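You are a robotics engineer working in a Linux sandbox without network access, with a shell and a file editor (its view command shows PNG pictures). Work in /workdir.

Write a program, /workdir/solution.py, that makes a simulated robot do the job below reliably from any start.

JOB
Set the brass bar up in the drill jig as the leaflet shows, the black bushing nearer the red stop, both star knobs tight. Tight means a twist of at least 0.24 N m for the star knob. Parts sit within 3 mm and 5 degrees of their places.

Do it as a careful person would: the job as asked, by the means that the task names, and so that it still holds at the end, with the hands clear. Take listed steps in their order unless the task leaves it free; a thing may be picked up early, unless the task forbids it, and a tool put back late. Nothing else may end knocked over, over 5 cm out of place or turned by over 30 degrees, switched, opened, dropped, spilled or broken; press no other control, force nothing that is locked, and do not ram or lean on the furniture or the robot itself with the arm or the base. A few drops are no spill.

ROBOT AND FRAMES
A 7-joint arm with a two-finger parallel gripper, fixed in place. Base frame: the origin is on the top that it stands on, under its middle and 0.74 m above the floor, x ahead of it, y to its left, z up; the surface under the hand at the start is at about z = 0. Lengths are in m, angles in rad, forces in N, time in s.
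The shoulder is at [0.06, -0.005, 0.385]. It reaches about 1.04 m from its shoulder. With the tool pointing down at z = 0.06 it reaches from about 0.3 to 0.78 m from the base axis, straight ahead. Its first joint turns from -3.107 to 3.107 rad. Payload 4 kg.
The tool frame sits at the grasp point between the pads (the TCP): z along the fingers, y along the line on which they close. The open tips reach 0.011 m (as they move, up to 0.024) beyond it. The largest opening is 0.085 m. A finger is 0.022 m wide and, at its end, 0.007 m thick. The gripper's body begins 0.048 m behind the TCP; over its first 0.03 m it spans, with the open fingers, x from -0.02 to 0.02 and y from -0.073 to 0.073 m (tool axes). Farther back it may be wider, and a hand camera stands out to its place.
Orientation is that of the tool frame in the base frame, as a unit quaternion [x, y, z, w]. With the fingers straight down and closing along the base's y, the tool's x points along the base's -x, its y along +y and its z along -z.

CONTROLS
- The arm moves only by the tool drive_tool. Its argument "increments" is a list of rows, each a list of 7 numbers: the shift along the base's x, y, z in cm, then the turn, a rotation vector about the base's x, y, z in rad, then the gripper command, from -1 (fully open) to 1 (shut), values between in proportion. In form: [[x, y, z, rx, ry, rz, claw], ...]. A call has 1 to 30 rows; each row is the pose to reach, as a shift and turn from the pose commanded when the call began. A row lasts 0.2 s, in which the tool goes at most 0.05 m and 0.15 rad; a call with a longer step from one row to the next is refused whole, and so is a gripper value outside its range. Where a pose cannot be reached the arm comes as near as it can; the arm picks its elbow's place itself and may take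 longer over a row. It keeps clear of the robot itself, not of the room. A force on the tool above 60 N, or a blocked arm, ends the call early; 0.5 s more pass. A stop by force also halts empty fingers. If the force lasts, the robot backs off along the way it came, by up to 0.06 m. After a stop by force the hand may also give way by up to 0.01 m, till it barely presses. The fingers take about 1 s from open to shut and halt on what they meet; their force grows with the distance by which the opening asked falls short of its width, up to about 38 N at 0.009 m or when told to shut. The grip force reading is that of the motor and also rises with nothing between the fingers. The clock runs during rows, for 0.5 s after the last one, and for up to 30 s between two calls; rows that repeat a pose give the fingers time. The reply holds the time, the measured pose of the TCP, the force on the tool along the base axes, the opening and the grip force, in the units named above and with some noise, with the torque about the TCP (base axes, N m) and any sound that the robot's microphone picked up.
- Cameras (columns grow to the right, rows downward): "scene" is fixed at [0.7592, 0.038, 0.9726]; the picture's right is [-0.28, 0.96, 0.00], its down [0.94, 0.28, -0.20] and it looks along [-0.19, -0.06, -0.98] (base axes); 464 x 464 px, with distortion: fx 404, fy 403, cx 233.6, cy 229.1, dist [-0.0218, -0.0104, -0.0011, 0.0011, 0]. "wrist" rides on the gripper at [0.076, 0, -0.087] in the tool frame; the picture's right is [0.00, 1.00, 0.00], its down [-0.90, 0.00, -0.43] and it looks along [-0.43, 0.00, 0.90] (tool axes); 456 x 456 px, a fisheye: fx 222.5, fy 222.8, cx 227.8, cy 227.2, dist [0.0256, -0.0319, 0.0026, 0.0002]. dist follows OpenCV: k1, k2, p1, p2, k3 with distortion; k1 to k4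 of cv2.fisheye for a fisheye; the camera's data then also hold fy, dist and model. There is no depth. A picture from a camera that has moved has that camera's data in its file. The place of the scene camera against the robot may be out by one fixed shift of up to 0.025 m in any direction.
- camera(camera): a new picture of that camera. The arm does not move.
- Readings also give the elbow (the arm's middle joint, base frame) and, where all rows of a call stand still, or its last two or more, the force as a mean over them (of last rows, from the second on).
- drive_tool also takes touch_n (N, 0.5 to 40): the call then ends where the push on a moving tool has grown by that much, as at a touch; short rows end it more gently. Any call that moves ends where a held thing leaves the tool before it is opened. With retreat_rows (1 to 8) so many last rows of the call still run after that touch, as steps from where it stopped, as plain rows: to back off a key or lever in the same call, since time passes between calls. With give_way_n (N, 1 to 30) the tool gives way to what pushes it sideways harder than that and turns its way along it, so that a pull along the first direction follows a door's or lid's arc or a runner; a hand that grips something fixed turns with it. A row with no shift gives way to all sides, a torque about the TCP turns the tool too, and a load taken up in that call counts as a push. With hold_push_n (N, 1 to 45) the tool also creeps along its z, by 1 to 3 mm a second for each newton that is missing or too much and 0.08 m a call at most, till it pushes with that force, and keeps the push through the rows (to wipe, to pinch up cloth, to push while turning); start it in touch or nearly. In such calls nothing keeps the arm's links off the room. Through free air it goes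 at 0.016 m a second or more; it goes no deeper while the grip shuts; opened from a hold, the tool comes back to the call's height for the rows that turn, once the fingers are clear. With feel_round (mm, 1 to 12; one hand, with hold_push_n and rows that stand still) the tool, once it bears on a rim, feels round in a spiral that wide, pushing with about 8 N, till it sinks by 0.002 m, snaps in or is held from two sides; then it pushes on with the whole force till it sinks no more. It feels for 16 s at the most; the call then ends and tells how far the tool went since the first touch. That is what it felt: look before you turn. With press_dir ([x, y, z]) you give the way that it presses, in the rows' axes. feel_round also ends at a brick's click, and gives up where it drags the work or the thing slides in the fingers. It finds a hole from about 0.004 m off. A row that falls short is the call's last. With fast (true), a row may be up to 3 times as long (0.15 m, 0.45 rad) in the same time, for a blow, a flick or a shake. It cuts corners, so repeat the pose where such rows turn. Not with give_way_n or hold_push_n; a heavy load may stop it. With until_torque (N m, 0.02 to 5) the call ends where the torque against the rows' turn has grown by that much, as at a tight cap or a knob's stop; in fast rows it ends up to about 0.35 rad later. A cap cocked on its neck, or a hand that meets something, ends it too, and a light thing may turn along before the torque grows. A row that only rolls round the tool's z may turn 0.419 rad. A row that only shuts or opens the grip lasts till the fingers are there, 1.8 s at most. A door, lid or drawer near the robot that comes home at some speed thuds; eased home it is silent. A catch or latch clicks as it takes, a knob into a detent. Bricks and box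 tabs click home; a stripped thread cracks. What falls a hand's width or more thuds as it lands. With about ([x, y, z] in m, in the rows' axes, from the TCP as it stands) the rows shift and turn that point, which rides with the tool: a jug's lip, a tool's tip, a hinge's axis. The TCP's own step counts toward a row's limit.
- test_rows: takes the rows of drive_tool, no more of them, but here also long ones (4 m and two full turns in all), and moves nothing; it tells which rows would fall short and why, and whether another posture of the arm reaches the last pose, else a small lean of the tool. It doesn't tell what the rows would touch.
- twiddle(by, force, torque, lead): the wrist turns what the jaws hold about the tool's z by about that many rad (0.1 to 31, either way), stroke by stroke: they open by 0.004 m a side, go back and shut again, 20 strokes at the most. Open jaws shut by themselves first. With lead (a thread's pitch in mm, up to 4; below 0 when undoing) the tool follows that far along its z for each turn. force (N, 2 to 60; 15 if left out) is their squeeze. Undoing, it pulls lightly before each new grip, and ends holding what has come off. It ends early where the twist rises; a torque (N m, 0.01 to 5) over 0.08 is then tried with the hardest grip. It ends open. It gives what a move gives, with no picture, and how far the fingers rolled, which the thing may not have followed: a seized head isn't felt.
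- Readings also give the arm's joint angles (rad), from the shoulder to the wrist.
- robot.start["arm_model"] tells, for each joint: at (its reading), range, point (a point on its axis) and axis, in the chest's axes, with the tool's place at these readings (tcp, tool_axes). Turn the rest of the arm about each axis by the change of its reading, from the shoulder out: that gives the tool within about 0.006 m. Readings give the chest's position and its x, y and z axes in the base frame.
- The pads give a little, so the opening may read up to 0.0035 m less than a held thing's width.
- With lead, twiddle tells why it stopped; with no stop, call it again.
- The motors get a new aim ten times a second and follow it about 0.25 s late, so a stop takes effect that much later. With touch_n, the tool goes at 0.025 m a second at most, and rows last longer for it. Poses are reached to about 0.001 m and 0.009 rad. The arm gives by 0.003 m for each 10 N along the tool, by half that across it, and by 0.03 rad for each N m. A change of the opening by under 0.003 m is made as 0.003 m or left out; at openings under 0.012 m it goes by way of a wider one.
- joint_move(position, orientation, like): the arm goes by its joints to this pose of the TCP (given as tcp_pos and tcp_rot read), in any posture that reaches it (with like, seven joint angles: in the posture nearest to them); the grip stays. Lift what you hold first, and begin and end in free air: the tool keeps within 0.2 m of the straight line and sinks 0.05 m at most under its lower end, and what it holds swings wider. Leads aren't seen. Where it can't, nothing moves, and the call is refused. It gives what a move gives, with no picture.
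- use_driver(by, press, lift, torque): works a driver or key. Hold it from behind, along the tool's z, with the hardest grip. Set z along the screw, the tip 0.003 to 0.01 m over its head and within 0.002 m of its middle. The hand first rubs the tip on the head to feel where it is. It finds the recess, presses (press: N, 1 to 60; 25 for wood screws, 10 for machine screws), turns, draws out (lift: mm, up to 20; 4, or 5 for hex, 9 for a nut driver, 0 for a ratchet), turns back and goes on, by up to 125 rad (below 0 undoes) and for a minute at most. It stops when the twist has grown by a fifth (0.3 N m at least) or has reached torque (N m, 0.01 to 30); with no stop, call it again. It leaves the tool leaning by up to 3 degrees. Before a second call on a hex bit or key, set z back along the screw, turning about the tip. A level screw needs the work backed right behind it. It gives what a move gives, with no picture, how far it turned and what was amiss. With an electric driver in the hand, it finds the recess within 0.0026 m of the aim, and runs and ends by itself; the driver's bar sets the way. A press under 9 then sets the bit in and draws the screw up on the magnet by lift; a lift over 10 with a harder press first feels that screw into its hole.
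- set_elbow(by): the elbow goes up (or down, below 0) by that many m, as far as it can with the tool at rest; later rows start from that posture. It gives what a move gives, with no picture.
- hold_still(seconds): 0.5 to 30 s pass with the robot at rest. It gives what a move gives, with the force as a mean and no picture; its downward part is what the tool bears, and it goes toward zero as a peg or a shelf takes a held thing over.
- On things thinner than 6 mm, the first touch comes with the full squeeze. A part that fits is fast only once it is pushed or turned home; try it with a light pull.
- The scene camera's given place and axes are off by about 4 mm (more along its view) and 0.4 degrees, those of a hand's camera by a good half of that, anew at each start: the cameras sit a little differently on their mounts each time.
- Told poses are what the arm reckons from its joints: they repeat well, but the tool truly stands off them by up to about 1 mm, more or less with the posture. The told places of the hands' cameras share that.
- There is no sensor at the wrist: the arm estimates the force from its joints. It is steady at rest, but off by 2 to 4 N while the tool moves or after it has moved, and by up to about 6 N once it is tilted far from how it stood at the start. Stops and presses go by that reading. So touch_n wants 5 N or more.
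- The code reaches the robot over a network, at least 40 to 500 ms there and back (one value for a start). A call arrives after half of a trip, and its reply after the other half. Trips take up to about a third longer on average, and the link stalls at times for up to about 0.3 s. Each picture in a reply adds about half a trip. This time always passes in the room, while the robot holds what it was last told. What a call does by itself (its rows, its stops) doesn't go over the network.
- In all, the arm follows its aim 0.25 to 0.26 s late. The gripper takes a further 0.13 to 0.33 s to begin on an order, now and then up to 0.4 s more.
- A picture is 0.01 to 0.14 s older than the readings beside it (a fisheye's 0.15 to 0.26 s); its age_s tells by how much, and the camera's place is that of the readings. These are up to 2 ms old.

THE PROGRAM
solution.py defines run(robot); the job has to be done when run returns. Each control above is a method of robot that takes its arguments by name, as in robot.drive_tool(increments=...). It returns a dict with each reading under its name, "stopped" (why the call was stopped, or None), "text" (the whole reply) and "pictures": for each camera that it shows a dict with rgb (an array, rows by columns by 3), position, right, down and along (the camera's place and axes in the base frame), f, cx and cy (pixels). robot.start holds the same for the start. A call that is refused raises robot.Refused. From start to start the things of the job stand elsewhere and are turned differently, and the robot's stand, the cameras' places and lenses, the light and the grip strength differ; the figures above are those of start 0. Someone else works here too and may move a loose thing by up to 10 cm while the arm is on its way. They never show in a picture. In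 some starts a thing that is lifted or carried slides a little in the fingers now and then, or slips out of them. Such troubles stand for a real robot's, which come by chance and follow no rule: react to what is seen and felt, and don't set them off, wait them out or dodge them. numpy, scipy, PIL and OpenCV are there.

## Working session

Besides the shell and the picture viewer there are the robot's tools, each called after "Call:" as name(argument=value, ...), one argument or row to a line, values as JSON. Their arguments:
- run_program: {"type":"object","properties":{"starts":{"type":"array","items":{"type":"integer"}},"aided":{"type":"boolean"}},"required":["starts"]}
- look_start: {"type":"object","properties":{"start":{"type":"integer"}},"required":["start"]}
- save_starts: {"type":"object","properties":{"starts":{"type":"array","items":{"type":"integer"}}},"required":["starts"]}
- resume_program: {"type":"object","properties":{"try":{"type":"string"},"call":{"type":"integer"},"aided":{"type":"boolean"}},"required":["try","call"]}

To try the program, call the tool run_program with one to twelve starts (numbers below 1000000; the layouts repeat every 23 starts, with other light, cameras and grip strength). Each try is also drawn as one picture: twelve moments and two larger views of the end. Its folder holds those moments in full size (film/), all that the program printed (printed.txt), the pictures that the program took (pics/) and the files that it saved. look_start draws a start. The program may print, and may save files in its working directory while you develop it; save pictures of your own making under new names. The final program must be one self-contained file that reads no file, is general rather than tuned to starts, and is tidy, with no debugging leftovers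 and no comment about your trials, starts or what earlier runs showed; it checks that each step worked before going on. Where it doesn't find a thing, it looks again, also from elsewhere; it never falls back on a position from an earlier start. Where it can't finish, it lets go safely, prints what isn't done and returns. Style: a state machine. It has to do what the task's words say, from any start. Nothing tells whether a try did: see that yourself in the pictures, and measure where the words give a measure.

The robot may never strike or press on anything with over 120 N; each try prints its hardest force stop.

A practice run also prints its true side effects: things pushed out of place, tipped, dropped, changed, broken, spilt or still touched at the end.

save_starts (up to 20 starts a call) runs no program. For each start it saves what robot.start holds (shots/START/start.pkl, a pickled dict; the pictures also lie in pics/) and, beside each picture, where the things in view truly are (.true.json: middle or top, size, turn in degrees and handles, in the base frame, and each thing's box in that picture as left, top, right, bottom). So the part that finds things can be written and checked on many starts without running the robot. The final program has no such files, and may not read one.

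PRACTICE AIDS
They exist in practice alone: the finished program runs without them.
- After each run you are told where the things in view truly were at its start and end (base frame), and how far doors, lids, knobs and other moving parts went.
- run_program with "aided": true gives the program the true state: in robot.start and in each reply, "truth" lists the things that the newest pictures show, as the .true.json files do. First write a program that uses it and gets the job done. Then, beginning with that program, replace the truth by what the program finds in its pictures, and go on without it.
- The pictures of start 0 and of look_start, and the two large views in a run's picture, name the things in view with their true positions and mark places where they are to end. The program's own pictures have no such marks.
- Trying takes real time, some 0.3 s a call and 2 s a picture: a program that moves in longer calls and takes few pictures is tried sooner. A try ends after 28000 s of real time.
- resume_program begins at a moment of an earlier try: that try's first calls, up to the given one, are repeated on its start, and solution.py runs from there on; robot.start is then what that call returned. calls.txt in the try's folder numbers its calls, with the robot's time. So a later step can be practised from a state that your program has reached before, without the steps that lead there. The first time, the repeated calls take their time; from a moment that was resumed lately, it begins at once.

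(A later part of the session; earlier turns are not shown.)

```bash
cd /workdir && cat src/60_job.py
```

```text
# ---------------------------------------------------------------- the job

HOVER_GAP = 0.008       # between a held part and what it is to go onto, for the last look
TOUCH = 8.0             # N
DRAG = 0.024            # a round part rolls half as far as the fingers go on top of it
TIGHT = 0.45            # N m; the reading is rough, so this is well over what the job asks
PROBES = MM * np.vstack([(0, 0, 0), 2 * circle(6)[[0, 3, 1, 4, 2, 5]], (4, 0, 0), (-4, 0, 0)])
THREAD_PITCH = 1.25 * MM
THREAD_LENGTH = 6.5 * MM
MOST_TURN = 60          # rad, well over what the thread takes
SIXTH = np.pi / 3
STROKES = SIXTH * np.array([0.5, 1.5, 2.5])     # a knob that follows these looks different after
KNOB_CLEARANCE = 0.013  # by which the fingers open to go back round a knob
LEAST_SHARE = 0.15      # of a part's edges, to confirm that it is where it is expected
MOST_SETBACKS = 12      # for one seat
LEAFLET_ZONE, TUB_ZONE = (-0.05, 0.35, 0.27, 0.39), (0.58, 0.70, -0.02, 0.14)
PARTS_ZONE = (-0.35, 0.55, -0.3, 0.3)


class Thread:
    """The hand's way round a stud. Angles count clockwise from where the knob was set on."""

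    def __init__(self, knob, tool, drop):
        self.stud, self.drop = pose(knob[:3, 3]), max(0, drop)
        self.grasp = inverse(self.stud) @ tool
        self.angle = 0.0                # of the hand
        self.turned = 0.0               # in all strokes
        self.end = self.stroke = 0.0    # the hand's last angle, and the longest stroke up to it

    def tool(self, by, advance):
        """The tool's pose that much further round, with the knob turned on by the advance."""
        sunk = min(self.drop, (self.turned + advance) * THREAD_PITCH / (2 * np.pi))
        return self.stud @ flat_pose(0, 0, -sunk, -self.angle - by) @ self.grasp


class Job:
    """The state machine. Each state is a method that returns the next state, or None at the end."""

    def __init__(self, robot):
        self.robot, self.site = robot, Site(robot)
        self.arm = self.site.arm
        self.wide_views = []
        self.seat = self.part = self.plan = self.thread = None
        self.seated_tool = None     # the tool's pose when the held part is home
        self.grasped = None         # the held part's pose in the tool frame when it was taken
        self.unseen_at = None       # where a part was last not made out from above it
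        self.lost = set()           # the kinds of which a part has gone since it was seen
        self.searches = {}          # for each kind of part, the places left to look for one
        self.setbacks = self.misses = 0

    def run(self):
        state = self.find_jig
        while state:
            log("--", state.__name__)
            try:
                state = state()
            except (Trouble, self.robot.Refused) as trouble:
                print(f"{state.__name__}: {trouble}")
                log("TROUBLE", trouble)
                self.setbacks += 1
                if state == self.give_up:
                    break
                state = self.recover if self.setbacks <= MOST_SETBACKS else self.give_up
        for seat in self.empty_seats():
            print(f"Not done: the {seat.name} is not in place.")

    def empty_seats(self):
        return [seat for seat in SEATS if all(part.seat is not seat for part in self.site.parts)]

    # ------------------------------------------------------------ getting to know the bench

    def find_jig(self):
        """Looks from where the hand is, then higher up with the wrist rolled, then from elsewhere."""
        arm, site = self.arm, self.site
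        here, view = np.array((*arm.pose[:2, 3], 0.36)), site.look()
        tools = [hand_pose(place, -EZ, turn(roll * EZ) @ place)
                 for place in (here, (0.5, 0, 0.36), (0.35, -0.3, 0.36), (0.4, 0.25, 0.36))
                 for roll in (0, 2, -2)]
        while True:
            jig, share = find_jig(view)
            log("jig found", round(share, 2))
            if share > 0.3:
                site.board, site.jig, self.wide_views = jig, jig, [view]
                return self.find_furniture
            self.rise_to(0.36)
            while tools and not site.travel(tools[0], site.room(), 0.02):
                tools.pop(0)
            if not tools:
                print("The jig is nowhere to be seen.")
                return None
            view = site.look()
            tools.pop(0)

    def rise_to(self, height):
        if self.arm.pose[2, 3] < height - 0.005:
            self.arm.move(shifted(self.arm.aim, (height - self.arm.pose[2, 3]) * EZ))

    def find_furniture(self):
        site = self.site
        self.rise_to(0.33)
        for target in ((0.47, 0.05, 0.01), (0.3, 0.1, 0.01), (0.08, 0.12, 0.01)):
            self.wide_views += site.look_at(apply(site.board, target), 0.42)
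        self.place_furniture()
        site.unknown = 0.045
        site.parts = [Part(PIN, site.board @ pose(np.array((*PIN_SOCKET, BOARD_TOP)) * MM), certain=True)]
        return self.calibrate_camera

    def place_furniture(self):
        """Fits the leaflet and the tub. Where one is not made out, its whole zone is kept clear of."""
        site = self.site
        site.furniture = NO_SOLIDS
        for shape, zone in ((LEAFLET, LEAFLET_ZONE), (TUB, TUB_ZONE)):
            others = JIG.body.at(site.jig) + STAND + site.furniture
            place, share = find_standing(shape, site.board, zone, self.wide_views, others)
            log("furniture", fmt(inverse(site.board) @ place), round(share, 2))
            corners = [site.board @ pose((x, y, 0)) for x in zone[:2] for y in zone[2:]]
            for place in [place] if share > LEAST_SHARE else corners:
                site.furniture += shape.body.at(place)
        site.mat = mat_hue(site.board, self.wide_views, JIG.body.at(site.jig) + STAND)

    def calibrate_camera(self):
        site, views = self.site, []
        middle = apply(site.jig, (0, 0, 0.046))
        side = -1 if wrist_roll(self.arm.pose) < 0 else 1
        for distance, roll in ((0.24, 0.7), (0.18, 2.3), (0.15, 1.3), (0.15, -0.7), (0.18, -2.3)):
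            views += site.look_at(middle, distance, views[-2:], roll=side * roll)
        correction, jig = calibrate(JIG, site.jig, views)
        log("calibration", fmt(correction), fmt(jig), round(fit(JIG, jig, views)[1], 2))
        if len(views) < 3 or fit(JIG, jig, views)[1] < 0.28:
            raise Trouble("the jig does not look as expected from close by")
        site.parts[0].place = jig @ inverse(site.board) @ site.parts[0].place
        site.correction, site.board, site.jig = correction, jig, jig
        for view in self.wide_views:
            view.pose = view.told @ correction
        self.place_furniture()
        return self.survey

    def survey(self):
        site, views = self.site, []
        site.open_hand()
        for x, y in ((-0.17, 0.09), (-0.17, -0.07), (0.14, -0.12), (0.38, -0.12), (0.4, 0.06), (0.14, 0.15)):
            views += site.look_at(apply(site.board, (x, y, 0.01)), 0.27)
        site.parts = site.seated() + site.loose(PIN)
        site.add_parts(views, site.board, PARTS_ZONE)
        site.remember("bench", views)
        site.unknown = 0
        return self.choose

    # ------------------------------------------------------------ finding the next part

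    def choose(self):
        site, empty = self.site, self.empty_seats()
        if not empty:
            return self.finish
        if empty[0] is not self.seat:
            self.seat, self.setbacks = empty[0], 0
            log("==", self.seat.name)
            site.remember("jig", self.watch_jig())
        kind = self.seat.kind
        home = apply(site.jig @ self.seat.place, kind.middle)
        self.part = max(site.loose(kind), default=None,
                        key=lambda part: part.merit + (np.linalg.norm(part.middle - home) < 0.03))
        if self.part:
            return self.inspect
        if kind in self.lost:
            return self.compare
        doubtful = [part for part in site.loose() if part.kind in lookalikes(kind) and not part.inspected]
        self.part = min(doubtful, key=lambda part: part.merit, default=None)
        return self.inspect if self.part else self.search

    def forget(self, part, last_place):
        """Drops a part from what is known. If it really was there, it is sought from there."""
        self.site.parts.remove(part)
        if part.certain or part.merit > 0.25:
            self.lost.add(part.kind)
            self.plan_search(part.kind, last_place)

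    def plan_search(self, kind, origin):
        """Lists the places to look for a missing part, from where it was last outward."""
        site = self.site
        places = apply(site.board, lattice(-0.32, 0.48, -0.24, 0.24, 0.16).reshape(-1, 3))
        places = places[(site.furniture + STAND).distance(places + 0.01 * EZ) > 0]
        places = np.vstack([origin * (1, 1, 0), places])
        self.searches[kind] = sorted(places, key=lambda place: np.linalg.norm(place - origin))

    def compare(self):
        """Looks for a lost part by what has changed on the bench."""
        site, kind = self.site, self.seat.kind
        self.lost.remove(kind)
        self.rise_to(0.13)
        site.open_hand()
        part = site.finder(site.repeat_views(), sort=ChangeFinder).find(kind, site.board, PARTS_ZONE)
        if part and not site.is_mirage(part):
            part.certain = True
            site.parts.append(part)
        return self.choose

    def search(self):
        site, kind = self.site, self.seat.kind
        if kind not in self.searches:
            self.plan_search(kind, apply(site.board, (0.15, 0, 0)))
        if not self.searches[kind]:
            print(f"The {kind.name} is nowhere to be seen.")
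            return self.give_up
        site.open_hand()
        spot = self.searches[kind].pop(0)
        views = site.look_round(spot + (site.floor().tops(spot[None])[0] + 0.01) * EZ, 0.21)
        if views:
            site.add_parts_near(views, spot, 0.13)
        return self.choose

    def watch_jig(self):
        """Views of the jig from two sides, by which its place is brought up to date."""
        site = self.site
        site.open_hand()
        for distance in (0.15, 0.26):
            views = site.look_round(apply(site.jig, (0, 0, 0.105)), distance)
            if views and site.refit_jig(views):
                return views
        jig, share = max((find_jig(view, on_board=False) for view in views),
                         key=lambda result: result[1], default=(None, 0))
        if share < 0.28:
            raise Trouble("the jig is not to be seen")
        site.move_jig(jig)
        return views

    def inspect(self):
        site, part = self.site, self.part
        site.open_hand()
        views = site.look_round(part.middle, 0.15 + part.kind.radius / 2, part)
        if not views:
            raise Trouble(f"found no place from which to see the {part.kind.name}")
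        found = self.recognise(part, views)
        if not found:
            log("gone")
            self.forget(part, part.middle)
            site.add_parts_near(views, part.middle, 0.13)
            return self.choose
        found.place, found.inspected, found.certain = found.kind.squared_up(found.place), True, part.certain
        self.part = site.parts[site.parts.index(part)] = found
        self.update_neighbours(views)
        if found.kind is not self.seat.kind:
            return self.choose
        if np.linalg.norm(found.middle - part.middle) > 0.015:
            raise Trouble(f"the {part.kind.name} is not where it seemed to be")
        if found.kind is not KNOB and self.is_home(found.place):
            found.seat = self.seat
            return self.choose
        return self.plan_grasp

    def recognise(self, part, views):
        """What close views show where the part was last seen, or None."""
        finder, kind = self.site.finder(views, part), part.kind
        if kind is not PIN:
            kinds = [kind] if part.certain else [other for other in lookalikes(kind) if other is not PIN]
            found = finder.identify(kinds, part.middle, part)
        elif part.place[2, 2] ** 2 > 0.98:      # it mirrors what is round it, and may be in a socket
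            found = finder.refine(PIN, PIN.levelled(part.place), views, FLAT)
        else:
            found = finder.settle(finder.refine(PIN, part.place, views), views)
        log("inspect", found.kind.name, fmt(inverse(self.site.board) @ found.place), round(found.share, 2), round(found.merit, 2), off(found))
        if found.merit > Finder.LEAST_MERIT or part.certain and found.share > LEAST_SHARE:
            return found
        return None

    def update_neighbours(self, views):
        site = self.site
        for other in site.loose():
            if other is not self.part and np.linalg.norm(other.middle - self.part.middle) < 0.13:
                finder = site.finder(views, other)
                found = finder.settle(finder.refine(other.kind, other.place, views), views)
                if found.merit > max(Finder.LEAST_MERIT, 0.7 * other.merit) and other.kind is not PIN:
                    other.place = found.place
        site.add_parts_near(views, self.part.middle, 0.09)

    def is_home(self, place, raised=0.0):
        """Whether a part with this place sits in the present seat, or at most so much above."""
        kind, home = self.seat.kind, self.site.jig @ self.seat.place
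        height = np.clip(place[2, 3] - home[2, 3], 0, raised)
        distance, angle = kind.offset(place, shifted(home, height * EZ))
        if kind is KNOB:
            angle = angle_between(place[:3, 2], EZ)
        log("home?", round(distance * 1000, 1), round(np.degrees(angle), 1), round(height * 1000, 1))
        return distance < 0.0025 and angle < 0.075

    # ------------------------------------------------------------ planning

    def seat_goal(self):
        seat = self.seat
        return Goal(self.site.jig @ seat.place, seat.depth + HOVER_GAP,
                    0.2 if seat.kind is KNOB else 0.65, seat)

    def staging_goals(self):
        """Lists of places to set the part down for a new grip: upright first, then other ways."""
        kind = self.part.kind
        spots = list(self.site.free_spots(self.part))
        spots = (spots[self.setbacks % 3:] or spots)[:2]
        for rest in kind.rests:
            headings = spins(1 if kind.is_round and abs(rest[2, 2]) > 0.99 else 8)
            places = [pose(spot) @ heading @ rest for spot in spots for heading in headings]
            yield [Goal(place) for place in places
                   if kind is BAR or place[:3, 2] @ unit(place[:3, 3] * (1, 1, 0)) < 0.2]

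    def plan_grasp(self):
        part = self.part
        planner = GraspPlanner(self.arm.kinematics, self.site.obstacles(part))
        roll = 2.5 * np.sin(2 * self.setbacks) if self.setbacks else wrist_roll(self.arm.pose)
        grips = GRIPS[part.kind]
        self.plan = planner.plan(part, [self.seat_goal()], grips, roll, 4)
< truncated lines 312-342 >
...  arm.set_opening(0)
        room, things = Room(arm.kinematics, site.obstacles(part), 0), site.things(part)
        skin = apply(part.place, part.kind.skin)
        top = np.array((*part.middle[:2], skin[:, 2].max() + fingertip(0)))
        ways = sorted(DRAG * circle(24), key=lambda way: -things.gap(skin + way))
        for way, side in product(ways[:5], (1, -1)):
            tool = hand_pose(top - 2 * MM * unit(way), -EZ, side * way)
            if (min(room.gap(tool), room.gap(shifted(tool, way))) > LEAST_GAP
                    and site.travel(shifted(tool, 0.025 * EZ), site.room(), 0)):
                arm.move(shifted(tool, -0.003 * EZ), stride=0.0015, touch_n=TOUCH)
                log("drag", way * 1000, difference(arm.pose, tool) * 1000, arm.force, str(arm.stopped)[:30])
                if arm.stopped:
                    arm.move(shifted(arm.aim, -1.5 * MM * EZ))
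                arm.move(shifted(arm.aim, way), stride=0.003, touch_n=20)
                log("dragged", difference(arm.pose, tool) * 1000, arm.force, str(arm.stopped)[:30])
                arm.move(shifted(arm.aim, 0.04 * EZ), stride=0.004)
                part.place = shifted(part.place, way / 2)
                return self.inspect
        return self.survey

    def pick(self):
        arm, site, part, taking = self.arm, self.site, self.part, self.plan.taking
        arm.set_opening(taking.opening)
        if not site.travel(taking.hover, site.room(), 0, taking.joints):
            raise Trouble(f"found no way to the {part.kind.name}")
        grasp = inverse(part.place) @ taking.tool
        self.confirm_place(part)
        arm.move(part.place @ grasp, touch_n=TOUCH)
        log("at grasp", difference(arm.pose, part.place @ grasp) * 1000, str(arm.stopped)[:30], arm.force)
        if np.linalg.norm((arm.pose - part.place @ grasp)[:3, 3]) > 0.003:
            arm.move(taking.hover)
            raise Trouble(f"the fingers met something on the way to the {part.kind.name}")
        self.grasped = inverse(arm.pose) @ part.place
        arm.set_opening(0)
        log("closed", arm.opening, arm.reply["grip_force"], arm.force)
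        if abs(arm.opening - self.plan.grip.width) > 0.0035:
            if arm.opening < 0.003:
                self.forget(part, part.middle)
                site.mirages.append(part)
            arm.set_opening(taking.opening)
            arm.move(taking.hover)
            raise Trouble(f"the fingers did not close on the {part.kind.name}")
        site.load, site.held, part.certain = part, self.grasped, part.kind is PIN
        if part.kind is KNOB and self.is_home(part.place, THREAD_LENGTH):
            self.seated_tool = shifted(arm.aim, (self.plan.goal.place - part.place)[2, 3] * EZ)
            return self.start_thread
        return self.lift

    def confirm_place(self, part):
        """A last look from above. Where that shows too little, a second inspection has to do."""
        place, share = fit(part.kind.shape, part.place, [self.site.look()], self.site.screens(part),
                           firmness([0.003, 0.003, 0.0001, 0.001, 0.001, 0.02]))
        log("hover", difference(place, part.place) * 1000, round(share, 2))
        if share > LEAST_SHARE and part.kind.offset(place, part.place)[0] < 0.004:
            part.place = part.kind.nearest_twin(place, part.place)
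        elif self.unseen_at is None or np.linalg.norm(self.unseen_at - part.middle) > 0.003:
            self.unseen_at = part.middle
            raise Trouble(f"the {part.kind.name} is not seen where it was")

    def lift(self):
        arm, taking = self.arm, self.plan.taking
        arm.move(shifted(arm.aim, 0.02 * EZ), stride=0.005, touch_n=25)
        log("lift", arm.opening, arm.force, arm.stopped)
        self.site.check_move()
        arm.move(shifted(arm.aim, 0.6 * (taking.hover - taking.tool)[:3, 3]))
        self.site.check_move()
        return self.carry

    def is_holding(self):
        return self.arm.claw > 0.9 and self.arm.opening > self.plan.grip.width - 0.005

    def look_at_load(self):
        """A new view, by which the held part's pose is brought up to date."""
        site, kind, view = self.site, self.part.kind, self.site.look()
        if not self.is_holding():
            raise Trouble(f"the {kind.name} has slipped out")
        tool = self.arm.pose
        place, share = fit(kind.shape, tool @ self.grasped, [view],
                           prior=firmness([0.0003, 0.001, 0.0002, 0.004, 0.003, 0.004], tool[:3, :3]))
        site.held = inverse(tool) @ kind.nearest_twin(place, tool @ self.grasped)
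        log("held", difference(site.held, self.grasped) * 1000, round(share, 2), self.arm.opening, off(Part(kind, place)))
        return view

    def carry(self):
        site, leaving = self.site, self.plan.leaving
        room = site.room()
        if not any(site.travel(shifted(leaving.hover, rise * EZ), room, 0, leaving.joints)
                   for rise in (0.022, 0.01, 0)):
            self.misses += 1
            raise Trouble(f"found no way to carry the {self.part.kind.name}")
        return self.align if self.plan.goal.seat else self.set_down

    def set_down(self):
        arm, site, plan = self.arm, self.site, self.plan
        self.look_at_load()
        tool = self.part.kind.nearest_twin(plan.goal.place, arm.pose @ site.held) @ inverse(site.held)
        arm.move(shifted(tool, 0.015 * EZ), touch_n=TOUCH)
        if not arm.stopped:
            arm.move(shifted(tool, -0.003 * EZ), stride=0.0015, touch_n=TOUCH)
        log("set down", difference(arm.pose, tool) * 1000, arm.force, str(arm.stopped)[:30])
        if not self.is_holding() or arm.pose[2, 3] - tool[2, 3] > 0.025:
            raise Trouble(f"the {self.part.kind.name} did not get down to the bench")
        self.let_go()
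        self.setbacks += 1
        return self.inspect if self.setbacks <= MOST_SETBACKS else self.give_up

    def let_go(self):
        arm, site = self.arm, self.site
        if site.load:
            site.load.place = arm.pose @ site.held
            arm.set_opening(self.plan.leaving.opening)
        site.load = None
        arm.move(shifted(arm.aim, 0.045 * EZ), stride=0.008)

    # ------------------------------------------------------------ putting in

    def align(self):
        """Brings the part over its seat, with both in the same picture."""
        arm, site, seat = self.arm, self.site, self.seat
        for _ in range(5):
            if not site.refit_jig([self.look_at_load()]):
                self.watch_jig()
                self.setbacks += 1
                return self.plan_leaving
            home = seat.kind.nearest_twin(site.jig @ seat.place, arm.pose @ site.held)
            self.seated_tool = home @ inverse(site.held)
            hover = shifted(self.seated_tool, (seat.depth + HOVER_GAP) * EZ)
            step = difference(hover, arm.pose)
            log("step", step * 1000)
            if np.linalg.norm(step[:3]) < 2 * MM and np.linalg.norm(step[3:]) < 0.02:
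                return self.insert
            arm.move(hover, touch_n=TOUCH)
        self.misses += 1
        raise Trouble(f"the {seat.kind.name} does not come to rest over its seat")

    def insert(self):
        """Lowers the part till it bears. If that is on a rim, tries again a little to the side."""
        arm, seat = self.arm, self.seat
        left = THREAD_LENGTH if seat.kind is KNOB else 0.5 * MM
        level = hand_pose((0, 0, 0), -EZ, np.cross(arm.pose[:3, 1], -EZ))
        for aside in apply(level, PROBES):
            tool = shifted(self.seated_tool, aside)
            arm.move(shifted(tool, (seat.depth + 0.006) * EZ), touch_n=TOUCH)
            for force in (TOUCH, 2 * TOUCH):
                arm.move(shifted(tool, -0.003 * force / TOUCH * EZ), stride=0.0015, touch_n=force)
                log("down", (aside * 1000).round(1), difference(arm.pose, tool) * 1000, arm.force, str(arm.stopped)[:20], arm.opening)
                if not self.is_holding():
                    raise Trouble(f"the {seat.kind.name} has slipped out")
                short = arm.pose[2, 3] - tool[2, 3] - left
                if short < 1.3 * MM:
                    self.seated_tool = tool
                    return self.start_thread if seat.kind is KNOB else self.release
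                if short > min(seat.depth - left - 2.5 * MM, 8 * MM):
                    break
            else:       # it has entered its seat, but has slid in the fingers or sticks
                self.let_go()
                self.setbacks += 1
                return self.inspect
            arm.move(shifted(arm.aim, 0.009 * EZ))
        self.misses += 1
        raise Trouble(f"the {seat.kind.name} does not go into its seat")

    def release(self):
        site, part = self.site, self.part
        self.let_go()
        view = site.look()
        site.refit_jig([view])
        part.place[2, 3] = max(part.place[2, 3], (site.jig @ self.seat.place)[2, 3])
        part.place, share = fit(part.kind.shape, part.place, [view], site.screens(part),
                                firmness([0.002, 0.002, 0.0005, 0.02, 0.02, 0.1]), WIDE_FIT)
        log("seated", round(share, 2), off(part))
        if share < LEAST_SHARE or not self.is_home(part.place):
            raise Trouble(f"the {part.kind.name} is not seen in its seat")
        if part.kind is not KNOB:
            part.place = site.jig @ self.seat.place
        part.seat = self.seat
        return self.choose

    # ------------------------------------------------------------ screwing a knob down

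    def start_thread(self):
        """Finds how far the hand can go round the stud, and makes a first stroke without letting go."""
        arm, site = self.arm, self.site
        self.part.place, site.load = arm.aim @ site.held, None
        self.thread = thread = Thread(self.part.place, arm.aim, arm.pose[2, 3] - self.seated_tool[2, 3])
        room = Room(arm.kinematics, site.obstacles(self.part), self.plan.grip.width + KNOB_CLEARANCE)
        behind, thread.end = (room.free_turn(lambda angle: thread.tool(sense * angle, np.inf), arm.joints)
                              for sense in (-1, 1))
        thread.stroke = max((angle for angle in STROKES if angle <= behind + thread.end), default=0)
        log("window", round(behind, 1), round(thread.end, 1), round(thread.drop * 1000, 1))
        if not thread.stroke:
            raise Trouble("there is no room to turn the star knob")
        self.turn_knob(thread.end, 0.14)
        return self.run_down

    def run_down(self):
        if self.thread.turned > MOST_TURN:
            self.let_go()
            raise Trouble("the star knob does not come tight")
        held_back = self.stroke(self.thread.stroke, self.plan.grip.width - 0.004, 0.14)
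        return self.draw_tight if held_back else self.run_down

    def draw_tight(self):
        """It is tight when, twice running, it withstands the full grip or the set twist."""
        tight = all(self.stroke(STROKES[0], 0, 0.03) for _ in range(2))
        return self.release if tight else self.run_down

    def stroke(self, angle, opening, stride):
        """Takes a new grip and turns; True if the knob held back."""
        arm, thread = self.arm, self.thread
        back = thread.angle + angle - thread.end
        if back > 0:
            thread.angle -= arm.sweep(lambda by: thread.tool(-by, 0), back, 0.14)
            self.site.check_move()
        arm.set_opening(opening)
        if abs(arm.opening - self.plan.grip.width) > 0.0035:
            self.let_go()
            raise Trouble("the star knob is not between the fingers")
        return self.turn_knob(angle, stride)

    def turn_knob(self, angle, stride):
        """Turns, lets go and looks; True if the twist rose or the knob stayed behind the fingers."""
        arm, site, thread, knob = self.arm, self.site, self.thread, self.part
        before = thread.tool(0, 0)
        done = arm.sweep(lambda by: thread.tool(by, by), angle, stride, until_torque=TIGHT)
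        twist_rose = arm.stopped is not None
        torque = arm.reply["ft_torque"][2]
        thread.angle, thread.turned = thread.angle + done, thread.turned + done
        arm.set_opening(self.plan.grip.width + KNOB_CLEARANCE)
        followed = thread.tool(0, 0) @ inverse(before) @ knob.place
        view, screens = site.look(), site.screens(knob)
        prior = firmness([0.001, 0.001, 0.0001, 0.002, 0.002, 0.2])
        starts = search(KNOB.shape, followed @ spins(72)[:12], grid(0.002, 0.001), [view], screens)
        knob.place, share = max((fit(KNOB.shape, start, [view], screens, prior) for start, _ in starts[:4]),
                                key=lambda result: result[1])
        lag = KNOB.offset(knob.place, followed)[1]
        log("stroke", round(done, 2), round(thread.turned, 1), "lag", round(np.degrees(lag)), round(share, 2), "tz", torque, twist_rose, "yaw", round(np.degrees(np.arctan2(knob.place[1, 0], knob.place[0, 0])) % 60), [t["yaw"] % 60 for t in TRUTH[0] if t["name"] == "star knob" and np.linalg.norm(t["centre"] - knob.middle) < 0.01], off(knob))
        return twist_rose or lag > SIXTH / 4

    # ------------------------------------------------------------ setbacks and endings

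    def recover(self):
        arm, site = self.arm, self.site
        if site.mat is None or site.unknown:
            site.jig, site.furniture, site.unknown = None, NO_SOLIDS, 0.28
            return self.find_jig
        if site.load and not self.is_holding():
            part, site.load = site.load, None
            last_place = apply(arm.pose @ site.held, part.kind.middle)
            if np.linalg.norm((last_place - part.middle)[:2]) > 0.02:
                part.certain = True
                self.forget(part, last_place)
        if site.room().gap(arm.pose) < 0.02 or arm.stopped:
            arm.move(shifted(arm.aim, 0.03 * EZ), stride=0.008, touch_n=25)
        return self.plan_leaving if site.load else self.choose

    def give_up(self):
        """Lowers what is in the hand till it bears, lets go, and draws the hand away."""
        arm, site = self.arm, self.site
        if site.load:
            arm.move(shifted(arm.aim, -(arm.pose @ site.held)[2, 3] * EZ - 0.02 * EZ), touch_n=TOUCH)
            self.let_go()
        arm.move(shifted(arm.aim, 0.06 * EZ), touch_n=25)

    def finish(self):
        """Draws the hand away and takes a last look at every part."""
        site = self.site
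        views = self.watch_jig()
        for part in site.seated():
            self.seat = part.seat
            place, share = fit(part.kind.shape, part.place, views, site.screens(part),
                               firmness([0.002, 0.002, 0.001, 0.02, 0.02, 0.05]))
            log("final", part.seat.name, round(share, 2))
            if not self.is_home(place):
                print(f"The {part.seat.name} seems to have shifted.")
        self.arm.move(shifted(self.arm.aim, 0.05 * EZ))


def run(robot):
    Job(robot).run()
```

```bash
cd /workdir && sed -n 305,345p src/60_job.py; cat src/55_site.py
```

```text
    def plan_grasp(self):
        part = self.part
        planner = GraspPlanner(self.arm.kinematics, self.site.obstacles(part))
        roll = 2.5 * np.sin(2 * self.setbacks) if self.setbacks else wrist_roll(self.arm.pose)
        grips = GRIPS[part.kind]
        self.plan = planner.plan(part, [self.seat_goal()], grips, roll, 4)
        for goals in self.staging_goals():
            self.plan = self.plan or planner.plan(part, goals, grips, roll, 8)
        if not self.plan:
            print(f"There is no room to take the {part.kind.name}.")
            self.setbacks += 2
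            return self.drag if self.setbacks <= MOST_SETBACKS else self.give_up
        self.misses = 0
        log("plan", round(self.plan.cost, 2), "direct" if self.plan.goal.seat else fmt(inverse(self.site.board) @ self.plan.goal.place), "open", round(self.plan.taking.opening, 3), "tilts", np.degrees([tool_tilt(self.plan.taking.tool), tool_tilt(self.plan.leaving.tool)]), "grip", fmt(inverse(self.plan.grip.tool)))
        return self.pick

    def plan_leaving(self):
        """Finds a new way to leave the part, as it now sits in the hand."""
        site, plan = self.site, self.plan
        planner = GraspPlanner(self.arm.kinematics, site.obstacles())
        plan.grip = Grip(inverse(site.held), plan.grip.width)
        direct = [self.seat_goal()] if plan.goal.seat and self.misses < 2 else []
        for goals in (direct, *self.staging_goals()):
            found = [(planner.leaving(self.part.kind, plan.grip, goal, wrist_roll(self.arm.pose)), goal)
                     for goal in goals]
            found = [(leaving, goal) for leaving, goal in found if leaving]
            if found:
                plan.leaving, plan.goal = min(found, key=lambda entry: entry[0].cost)
                return self.carry
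        raise Trouble(f"found no way to put the {self.part.kind.name} down")

    # ------------------------------------------------------------ taking and carrying

    def drag(self):
        """Presses the shut fingers on a part that is hemmed in, and draws it into the open."""
        arm, site, part = self.arm, self.site, self.part
        arm.set_opening(0)
        room, things = Room(arm.kinematics, site.obstacles(part), 0), site.things(part)
        skin = apply(part.place, part.kind.skin)
        top = np.array((*part.middle[:2], skin[:, 2].max() + fingertip(0)))


# ---------------------------------------------------------------- the workplace

class Site:
    """What is known of the bench, and the arm's ways of moving and looking there."""

    def __init__(self, robot):
        self.robot, self.arm = robot, Arm(robot)
        self.correction = np.eye(4)         # from the camera's told place to its true one
        self.camera_shift = (apply(self.arm.pose, CAMERA_MOUNT[:3, 3])
                             - robot.start["pictures"]["wrist"]["position"])
        self.board = self.jig = self.mat = None
        self.furniture = NO_SOLIDS
        self.unknown = 0.28                 # the height up to which things not yet seen may stand
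        self.parts = []
        self.memories = {}                  # views of the bench and of the jig, with the parts in them
        self.mirages = []                   # what looked like a part, where the fingers found none
        self.load = None                    # the part in the hand
        self.held = None                    # its pose in the tool frame

    def loose(self, kind=None):
        return [part for part in self.parts if not part.seat and kind in (None, part.kind)]

    def seated(self):
        return [part for part in self.parts if part.seat]

    def bodies(self, parts, without=None):
        return sum((part.body for part in parts if part not in (without, self.load)), NO_SOLIDS)

    def floor(self, without=None):
        """The board, the jig and what is seated in it."""
        return KIT_BOARD.body.at(self.board) + JIG.body.at(self.jig) + self.bodies(self.seated(), without)

    def screens(self, without=None):
        """All that may stand between the camera and a part."""
        return (self.floor(without) + self.bodies(self.loose(), without)
                + (self.furniture + STAND).grown(6 * MM))

    def things(self, without):
        """All that rises above the board."""
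        return JIG.body.at(self.jig) + self.furniture + STAND + self.bodies(self.parts, without)

    def obstacles(self, without=None):
        solids = BENCH.grown(self.unknown)
        if self.jig is None:
            return solids
        return solids + self.floor(without) + (self.furniture + self.bodies(self.loose(), without)).grown(2 * MM)

    def room(self):
        load = apply(self.held, self.load.kind.skin) if self.load else None
        return Room(self.arm.kinematics, self.obstacles(), self.arm.opening, load)

    def finder(self, views, without=None, sort=Finder):
        return sort(views, self.mat, self.floor(without), self.screens(without))

    def check_move(self):
        if self.arm.stopped:
            raise Trouble(f"a move was stopped: {self.arm.stopped}")

    def travel(self, tool, room, margin, near=None):
        """Goes to a tool pose through free air; False if there is no room there or no way."""
        joints = room.posture(tool, margin, near)
        way = joints is not None and room.route(self.arm.joints, joints)
        for posture in way or []:
            try:
                self.arm.swing(posture, tool if posture is joints else None)
            except self.robot.Refused:
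                return False
            self.check_move()
        return bool(way)

    def open_hand(self):
        """Opens the fingers fully, higher up if there is no room for that here."""
        arm = self.arm
        if arm.claw > -1:
            if Room(arm.kinematics, self.obstacles(), FULL_OPENING).gap(arm.pose) < 0.005:
                arm.move(shifted(arm.aim, 0.05 * EZ), touch_n=25)
            arm.set_opening(FULL_OPENING)

    def look(self):
        self.arm.rest()
        picture = self.robot.camera(camera="wrist")["pictures"]["wrist"]
        picture = {**picture, "position": picture["position"] + self.camera_shift}
        return View(picture, self.correction, self.arm)

    def look_at(self, target, distance, earlier=(), without=None, roll=None):
        """A list with one view of the target from a new side, or none if there is no such place."""
        room, screens = self.room(), self.screens(without)
        around = target + 0.012 * np.vstack([circle(4), EZ])
        around = around[screens.distance(around) > MM]
        wish = (wrist_roll(self.arm.pose), 0.15) if roll is None else (roll, 1.0)
        for tool in vantages(target, distance, [view.eye for view in earlier], *wish):
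            if (self.arm.kinematics.in_reach(tool)
                    and screens.hide(around, apply(tool, CAMERA_MOUNT[:3, 3])).sum() <= 1
                    and self.travel(tool, room, 0.022)):
                return [self.look()]
        return []

    def look_round(self, target, distance, without=None):
        """Views of the target from two sides."""
        views = self.look_at(target, distance, (), without)
        return views and views + self.look_at(target, distance, views, without)

    def remember(self, name, views):
        self.memories[name] = views, [Part(part.kind, part.place.copy()) for part in self.parts]

    def repeat_views(self):
        """Takes the remembered views again."""
        repeated = []
        for views, parts in self.memories.values():
            stale = [part for these, those in ((parts, self.parts), (self.parts, parts)) for part in these
                     if all(np.linalg.norm(part.middle - other.middle) > 0.004 for other in those)]
            for earlier in views:
                if self.travel(earlier.tool, self.room(), 0.005, earlier.joints):
                    repeated.append(RepeatedView(self.look(), earlier, self.bodies(stale).grown(4 * MM)))
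        return repeated

    def add_parts(self, views, frame, zone):
        """Adds the loose parts in a zone that are not known yet."""
        kinds = [kind for kind in GRIPS if kind is not PIN or not any(p.kind is PIN for p in self.parts)]
        found = self.finder(views).find_all(kinds, frame, zone)
        log("found", [(p.kind.name[:5], round(p.share, 2), round(p.merit, 2), off(p)) for p in found])
        self.parts += [part for part in found if not self.is_mirage(part)]

    def is_mirage(self, part):
        return part.merit < 0.35 and any(
            other.kind is part.kind and np.linalg.norm(other.middle - part.middle) < 0.015
            for other in self.mirages)

    def add_parts_near(self, views, spot, reach):
        self.add_parts(views, pose(spot * (1, 1, 0)), (-reach, reach, -reach, reach))

    def refit_jig(self, views):
        """Follows the jig if it has shifted; False if the views do not show it near its place."""
        screens = self.bodies(self.parts)
        if self.load:
            screens += self.load.kind.shape.body.at(self.arm.pose @ self.held)
        jig, share = fit(JIG, self.jig, views, screens, FLAT, WIDE_FIT)
        log("jig", difference(jig, self.jig) * 1000, round(share, 2))
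        if share > 0.25:
            self.move_jig(jig)
        return share > 0.25

    def move_jig(self, jig):
        for part in self.seated():
            part.place = jig @ inverse(self.jig) @ part.place
        self.jig = jig

    def free_spots(self, part):
        """Level places with room round them where the part can be set down, the handiest first."""
        points = apply(self.board, lattice(-0.2, 0.44, -0.2, 0.2, 0.02).reshape(-1, 3))
        floor = self.floor()
        tops = np.array([floor.tops(points + by) for by in circle(8) * (part.kind.radius + 0.008)])
        points[:, 2] = tops[0]
        room = self.things(part).distance(points + 0.015 * EZ) - part.kind.radius
        costs = (3 * np.abs(np.linalg.norm(points, axis=1) - 0.52) + 10 * np.maximum(0, 0.1 - room)
                 + 0.5 * np.linalg.norm(points - part.middle, axis=1))
        costs[(np.ptp(tops, axis=0) > MM) | (room < 0.025)] = np.inf
        while np.isfinite(costs).any():
            spot = points[costs.argmin()]
            costs[np.linalg.norm(points - spot, axis=1) < 0.08] = np.inf
            yield spot
```

```bash
cd /workdir && cat src/35_finding.py src/25_kinds.py
```

```text
# ---------------------------------------------------------------- finding things

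# Hues as they differ from the mat's. A pixel has the colour of the nearest entry.
PALETTE = [("mat", (0, 0)), ("wood", (0.13, -0.1)), ("wood", (0.26, -0.2)), ("wood", (0.36, -0.33)),
           ("grey", (0.115, 0.09)), ("blue", (-0.2, 0.1)), ("brass", (0.3, -0.62)), ("red", (0.8, 0.1))]
LOOKALIKES = [[PLATE], [BAR], [VEE, KNOB, BLACK_BUSHING, PIN], [GOLD_BUSHING]]
RED_STOP = np.array([-71, 0, 52]) * MM


def lookalikes(kind):
    return next(group for group in LOOKALIKES if kind in group)


def lattice(x0, x1, y0, y1, step):
    """Points on z = 0, rows by columns by 3."""
    x, y = np.meshgrid(np.arange(x0, x1 + 1e-6, step), np.arange(y0, y1 + 1e-6, step))
    return np.stack([x, y, 0 * x], axis=-1)


def red_spots(view):
    """The places of red patches that are of the stop's size if they are at its height."""
    red = (view.hues[..., 0] > 0.5) & (view.hues[..., 1] > -0.3)
    _, _, stats, centres = cv2.connectedComponentsWithStats(red.astype(np.uint8))
    for area, ray in zip(stats[1:, cv2.CC_STAT_AREA], view.rays(centres[1:])):
        distance = (RED_STOP[2] - view.eye[2]) / min(ray[2], -0.01)
        if ray[2] < -0.5 and 2e-4 < area * (distance / view.focal[0]) ** 2 < 3e-3:
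            yield view.eye + distance * ray


def find_jig(view, on_board=True):
    """The jig's frame and the share of its edges found there; at first, of the board's too."""
    found = [(None, 0)]
    for spot in red_spots(view):
        places = pose(spot) @ spins(120) @ pose(-RED_STOP)
        for place, _ in search(COARSE_JIG, places, grid(0.014, 0.002), [view])[:2]:
            place, share = fit(JIG, place, [view], prior=LEVEL, spreads=WIDE_FIT)
            if on_board:
                share = min(share, fit(KIT_BOARD, place, [view], JIG.body.at(place), LEVEL, (2, 2))[1])
            found.append((place, share))
    return max(found, key=lambda result: result[1])


def find_standing(shape, jig, zone, views, others):
    """The place and edge share of a large thing that stands in a zone of the jig's frame."""
    places = [jig @ flat_pose(x, y, 0, yaw) for x, y, _ in lattice(*zone, 0.04).reshape(-1, 3)
              for yaw in np.radians(np.arange(-15, 16, 3))]
    best = search(shape, places, grid(0.029, 0.003), views, others)[:6]
    return max((fit(shape, place, views, others, LEVEL, WIDE_FIT + (2,)) for place, _ in best),
               key=lambda result: result[1])


def mat_hue(jig, views, others):
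    """The usual hue of the bench round the board."""
    points = lattice(-0.25, 0.45, -0.18, 0.2, 0.01).reshape(-1, 3)
    points = apply(jig, points[KIT_BOARD.body.distance(points) > 0.01])
    return np.median(np.vstack([view.sample(view.hues, points[view.sees(points, others)])
                                for view in views]), axis=0)


class Finder:
    """Finds parts in a few views by their colour and their edges.

    The floor is what they can lie on, besides the bench; the screens are all that can hide them.
    """

    CELL = 0.004
    LEAST_MERIT = 0.17
    RESTING = firmness([0.01, 0.01, 0.003, 0.15, 0.15, 0.5])

    def __init__(self, views, mat, floor, screens):
        self.views, self.mat, self.floor, self.screens = views, mat, floor, screens

    def marks(self, kind, view, points):
        """Which points show where the picture has the kind's colour."""
        names, hues = zip(*PALETTE)
        distances = np.linalg.norm((view.sample(view.hues, points) - self.mat)[:, None] - hues, axis=2)
        return (np.array(names) == kind.colour)[distances.argmin(axis=1)]

    def overlap(self, kind, place, views):
        """How well the part's silhouette and the marked patch cover each other, 0 to 1."""
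        middle, body = apply(place, kind.middle), kind.shape.body.at(place)
        both, either = 0, 20
        for view in views:
            facing = hand_pose(middle, view.eye - middle, view.pose[:3, 0])
            points = apply(facing, grid(kind.radius + 0.008, 0.002))
            points = points[view.sees(points, self.screens)]
            inside = body.hide(2 * points - view.eye, view.eye, 0)
            marked = self.marks(kind, view, points)
            both += np.sum(inside & marked)
            either += np.sum(inside | marked)
        return both / either

    def views_of(self, spot):
        """The nearest views that show the spot."""
        near = spot + grid(0.01, 0.005, [0.008])
        views = sorted(self.views, key=lambda view: np.linalg.norm(view.eye - spot))
        return [view for view in views if view.sees(near, self.screens).mean() > 0.5][:3]

    def refine(self, kind, start, views, prior=RESTING):
        place, share = fit(kind.shape, start, views, self.screens, prior, WIDE_FIT)
        return Part(kind, place, share, share * (0.25 + self.overlap(kind, place, views)))

    def settle(self, part, views):
        """The part laid flat, unless it may be propped up and that suits the views clearly better."""
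        kind, level = part.kind, part.kind.levelled(part.place)
        skin = apply(level, kind.skin)
        drop = skin[:, 2].min() - self.floor.tops(part.middle[None])[0]
        flat = self.refine(kind, shifted(level, -drop * EZ), views, FLAT)
        may_be_propped = np.ptp(self.screens.tops(skin)) > MM
        return part if may_be_propped and flat.share < 0.88 * part.share else flat

    def best_of(self, kind, starts, views):
        starts = sorted(starts, key=lambda start: -start[1])[:7]
        return max((self.refine(kind, start, views) for start, _ in starts), key=lambda part: part.merit)

    def resting_near(self, kind, spot, views):
        """The part of this kind, in any of its rests, that suits the views best near the spot."""
        ground = self.floor.tops(spot + grid(0.01, 0.005))
        heights = np.unique([ground.min(), ground.mean(), ground.max()])
        shifts = grid(0.008 + kind.radius / 4, 0.002, heights - heights[0])
        foot = pose((*spot[:2], heights[0]))
        starts = [start for guesses in kind.guesses
                  for start in search(kind.shape, foot @ guesses, shifts, views, self.screens)[:2]]
        return self.best_of(kind, starts, views)

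    def identify(self, kinds, spot, last_seen=None):
        """The part of one of these kinds that suits the views best near the spot."""
        views = self.views_of(spot)
        found = [self.resting_near(kind, spot, views) for kind in kinds]
        if last_seen:
            found.append(self.refine(last_seen.kind, last_seen.place, views))
        return self.settle(max(found, key=lambda part: part.merit), views)

    def spots(self, kind, points, seen):
        """The middles of patches of the kind's colour and size, the clearest first."""
        flat = points.reshape(-1, 3)
        votes = sum(mask & self.marks(kind, view, flat) for view, mask in zip(self.views, seen))
        share = (votes / np.maximum(sum(seen), 1.5)).reshape(points.shape[:2])
        size = max(0.004, kind.radius - 0.035) / self.CELL
        standing_out = cv2.GaussianBlur(share, (0, 0), size) - cv2.GaussianBlur(share, (0, 0), size + 6)
        peaks = standing_out >= np.maximum(cv2.dilate(standing_out, np.ones((7, 7))), 0.25 / size)
        return points[peaks][np.argsort(-standing_out[peaks])]

    def find_all(self, kinds, frame, zone):
        """The parts of these kinds that lie in a zone, beside the jig."""
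        points = apply(frame, lattice(*zone, self.CELL))
        flat = points.reshape(-1, 3)
        flat[:, 2] = np.minimum(self.floor.tops(flat), 0.012) + 0.01
        seen = [view.sees(flat, self.screens.grown(0.003)) for view in self.views]
        parts = []
        for group in LOOKALIKES:
            group = [kind for kind in group if kind in kinds]
            for spot in self.spots(group[0], points, seen) if group else []:
                if any(part.body.gap(spot[None]) < 0.005 for part in parts):
                    continue
                part = self.identify(group, spot)
                if part.merit > self.LEAST_MERIT and self.screens.gap(part.middle[None]) > 0.002:
                    parts.append(part)
                    self.screens += part.body
                    for view, mask in zip(self.views, seen):
                        mask &= ~part.body.grown(0.003).hide(flat, view.eye)
        return parts


class ChangeFinder(Finder):
    """Finds a part in repeated views by what has changed, whatever its colour and its slant."""

    def marks(self, kind, view, points):
        return (view.sample(view.changed, points) > 0) & ~view.is_stale(points)

    def changed_points(self, frame, zone):
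        """The points in space that show as changed from nearly every side that they are seen from."""
        layer = apply(frame, lattice(*zone, self.CELL).reshape(-1, 3))
        points = np.vstack([layer + height * EZ for height in np.arange(self.CELL, 0.12, self.CELL)])
        points = points[sum(view.sample(view.changed, points) for view in self.views) >= 2]
        seen = [view.sees(points, self.screens) & ~view.is_stale(points) for view in self.views]
        votes = sum(mask * view.sample(view.changed, points) for view, mask in zip(self.views, seen))
        return points[(votes >= 2) & (votes > 0.7 * sum(seen))]

    def find(self, kind, frame, zone):
        """The part of this kind that best explains one of the largest changes, or None."""
        points, found = self.changed_points(frame, zone), []
        shifts = grid(0.008, 0.002, np.arange(-0.012, 0.009, 0.002))
        while len(points) >= 5 and len(found) < 4 and all(part.merit < 0.3 for part in found):
            crowds = KDTree(points).query_ball_point(points, kind.radius, return_length=True)
            spot = points[crowds.argmax()]
            for _ in range(3):
                near = np.linalg.norm(points - spot, axis=1) < kind.radius + 0.005
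                spot = points[near].mean(axis=0)
            views, points = self.views_of(spot), points[~near]
            starts = search(kind.shape, pose(spot) @ kind.attitudes, shifts, views, self.screens)
            found.append(self.settle(self.best_of(kind, starts, views), views))
        log("changes", [(round(p.share, 2), round(p.merit, 2), off(p)) for p in found])
        return max((part for part in found if part.merit > self.LEAST_MERIT),
                   key=lambda part: part.merit, default=None)


def spins(count):
    return np.array([flat_pose(0, 0, 0, 2 * np.pi * i / count) for i in range(count)])


@dataclass
class Hold:
    """Two opposite faces or lines of a part that the pads can pinch. Sizes are in mm."""
    width: float
    middle: tuple           # of the touched patch, half way between the pads
    half_size: tuple        # of that patch: across and along the part's z
    yaw: float = 0.0        # 0 closes along the part's y
    cost: float = 0.0
    deepest: float = 9      # how far the fingertips may reach past the middle


@dataclass(eq=False)
class Kind:
    """A sort of part. Its z axis points up when it is in its seat, or runs along the bar."""
    name: str
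    colour: str
    shape: Shape
    symmetries: np.ndarray  # the turns that leave it looking the same
    holds: list
    leans: list             # the rotation vectors in degrees at which it can rest on a top

    @cached_property
    def middle(self):
        return (self.shape.corners.min(axis=0) + self.shape.corners.max(axis=0)) / 2

    @cached_property
    def radius(self):
        return np.linalg.norm(self.shape.corners - self.middle, axis=1).max()

    @cached_property
    def skin(self):
        """Some points that cover its outside."""
        return np.vstack([self.shape.corners, self.shape.points[::5]])

    @property
    def is_round(self):
        return len(self.symmetries) >= 24

    def resting(self, rotation):
        """Its pose with this rotation, lying on z = 0 with its middle over the origin."""
        x, y, _ = rotation @ self.middle
        return pose((-x, -y, -(self.shape.corners @ rotation[2]).min()), rotation)

    @cached_property
    def rests(self):
        return [self.resting(turn(np.radians(lean))) for lean in self.leans]

    @cached_property
    def guesses(self):
        """For each rest, its poses at all the headings that look different."""
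        count = 12 * int(self.radius / 0.011 + 1)
        guesses = []
        for rest in self.rests:
            turned = spins(count) @ rest
            period = next((i for i in range(1, count) if self.offset(turned[i], rest)[1] < 0.01), count)
            guesses.append(turned[:period])
        return guesses

    @cached_property
    def attitudes(self):
        """Poses with its middle at the origin: those at rest, and between them ones at any slant."""
        step = np.clip(0.009 / self.radius, 0.2, 0.5)
        kept = np.vstack(self.guesses)[:, :3, :3]
        for rotation in Rotation.random(2000, 0).as_matrix():
            traces = np.einsum("aij,bij->ab", kept, rotation @ self.symmetries[:, :3, :3])
            if traces.max() < 1 + 2 * np.cos(step):
                kept = np.vstack([kept, [rotation]])
        return np.array([pose(-rotation @ self.middle, rotation) for rotation in kept])

    def levelled(self, place):
        """The place, turned about the part's middle into the nearest of its rests."""
        ups = np.vstack([(rest @ self.symmetries)[:, 2, :3] for rest in self.rests]) @ place[:3, :3].T
        up = ups[ups[:, 2].argmax()]
        rotation = turn(unit(np.cross(up, EZ)) * angle_between(up, EZ)) @ place[:3, :3]
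        return pose(apply(place, self.middle) - rotation @ self.middle, rotation)

    def nearest_twin(self, place, wanted):
        """Of the poses that look the same as the place, the one turned least from the wanted."""
        twins = place @ self.symmetries
        twin = twins[np.einsum("nij,ij->n", twins[:, :3, :3], wanted[:3, :3]).argmax()]
        if self.is_round:
            twin = twin @ flat_pose(0, 0, 0, difference(wanted, twin)[3:] @ twin[:3, 2])
        return twin

    def squared_up(self, place):
        """The same place, with a round part spun so that its y axis is level."""
        if not self.is_round or abs(place[2, 2]) > 0.999:
            return place
        return place @ flat_pose(0, 0, 0, np.arctan2(place[2, 1], place[2, 0]))

    def offset(self, place, wanted):
        """How far its middle is from where it is wanted, and by what angle it is turned."""
        twin = self.nearest_twin(place, wanted)
        return (np.linalg.norm(apply(twin, self.middle) - apply(wanted, self.middle)),
                np.linalg.norm(difference(twin, wanted)[3:]))


def rod_symmetries(length):
    flip = pose((0, 0, length * MM), turn(np.pi * EY))
    return np.vstack([spins(24), spins(24) @ flip])


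UPRIGHT, LYING, UPSIDE_DOWN = (0, 0, 0), (0, 90, 0), (0, 180, 0)
VEE = Kind("vee block", "grey", vee_shape(), spins(2),
           [Hold(44, (0, 0, 19), (10, 9)), Hold(24, (0, 0, 11), (20, 8), np.pi / 2, 0.3)],
           [UPRIGHT, LYING, (90, 0, 0), UPSIDE_DOWN])
PIN = Kind("stop pin", "grey", Shape(1.5).cylinder(0, 0, 4.9, 0.5, 55.5), rod_symmetries(56),
           [Hold(10, (0, 0, 46), (0, 8))], [UPRIGHT, LYING])
BAR = Kind("brass bar", "brass", Shape(2.5).cylinder(0, 0, 9.8, 0.2, 119.8), rod_symmetries(120),
           [Hold(20, (0, 0, 60), (0, 11)), Hold(20, (0, 0, 80), (0, 11), 0, 0.4)], [LYING])
PLATE = Kind("bushing plate", "blue", plate_shape(), spins(2),
             [Hold(58, (0, 0, 5), (11, 5), np.pi / 2)], [UPRIGHT])
BLACK_BUSHING, GOLD_BUSHING = (
    Kind(f"{name} drill bushing", colour, bushing_shape(bore), spins(24),
         [Hold(20, (0, 0, 16), (0, 6))], [UPRIGHT, LYING, (0, 72, 0), UPSIDE_DOWN])
    for name, colour, bore in (("black", "grey", 3.05), ("gold", "brass", 3.45)))
KNOB = Kind("star knob", "grey", knob_shape(), spins(6),
            [Hold(32, (0, 0, 20), (0, 4.4), yaw, deepest=4.5) for yaw in (0, np.pi / 2)],
            [UPRIGHT, LYING, (90, 0, 0), (0, 63, 0), (63, 0, 0), UPSIDE_DOWN])


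@dataclass(eq=False)
class Seat:
    """Where a part belongs in the jig's frame, and how far it goes down to get there."""
    name: str
    kind: Kind
    place: np.ndarray
    depth: float


def seat(name, kind, position, depth, lean=UPRIGHT):
    return Seat(name, kind, pose(np.array(position) * MM, turn(np.radians(lean))), depth * MM)


SEATS = [
    seat("vee block by the red stop", VEE, (-45, 0, BASE_TOP), DOWEL_TOP - BASE_TOP),
    seat("vee block by the pin", VEE, (45, 0, BASE_TOP), DOWEL_TOP - BASE_TOP),
    seat("stop pin", PIN, (66.6, 0, BASE_TOP - 14), 14),
    seat("brass bar", BAR, (-60, 0, 54.1), 24, LYING),
    seat("bushing plate", PLATE, (0, 0, POST_TOP), STUD_TOP - POST_TOP),
    seat("black bushing", BLACK_BUSHING, (-15, 0, POST_TOP), 10),
    seat("gold bushing", GOLD_BUSHING, (15, 0, POST_TOP), 10),
    seat("first star knob", KNOB, (0, 38, PLATE_TOP), STUD_TOP - PLATE_TOP),
    seat("second star knob", KNOB, (0, -38, PLATE_TOP), STUD_TOP - PLATE_TOP),
]


@dataclass(eq=False)
class Part:
    kind: Kind
    place: np.ndarray       # in the base frame, as last seen
    share: float = 0.0      # of its edges that were found there
    merit: float = 0.0      # that share, weighed by how well its colour suits
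    seat: Seat = None
    inspected: bool = False     # seen from close by
    certain: bool = False       # known to be there by more than its colour and edges

    @property
    def middle(self):
        return apply(self.place, self.kind.middle)

    @property
    def body(self):
        return self.kind.shape.body.at(self.place)
```

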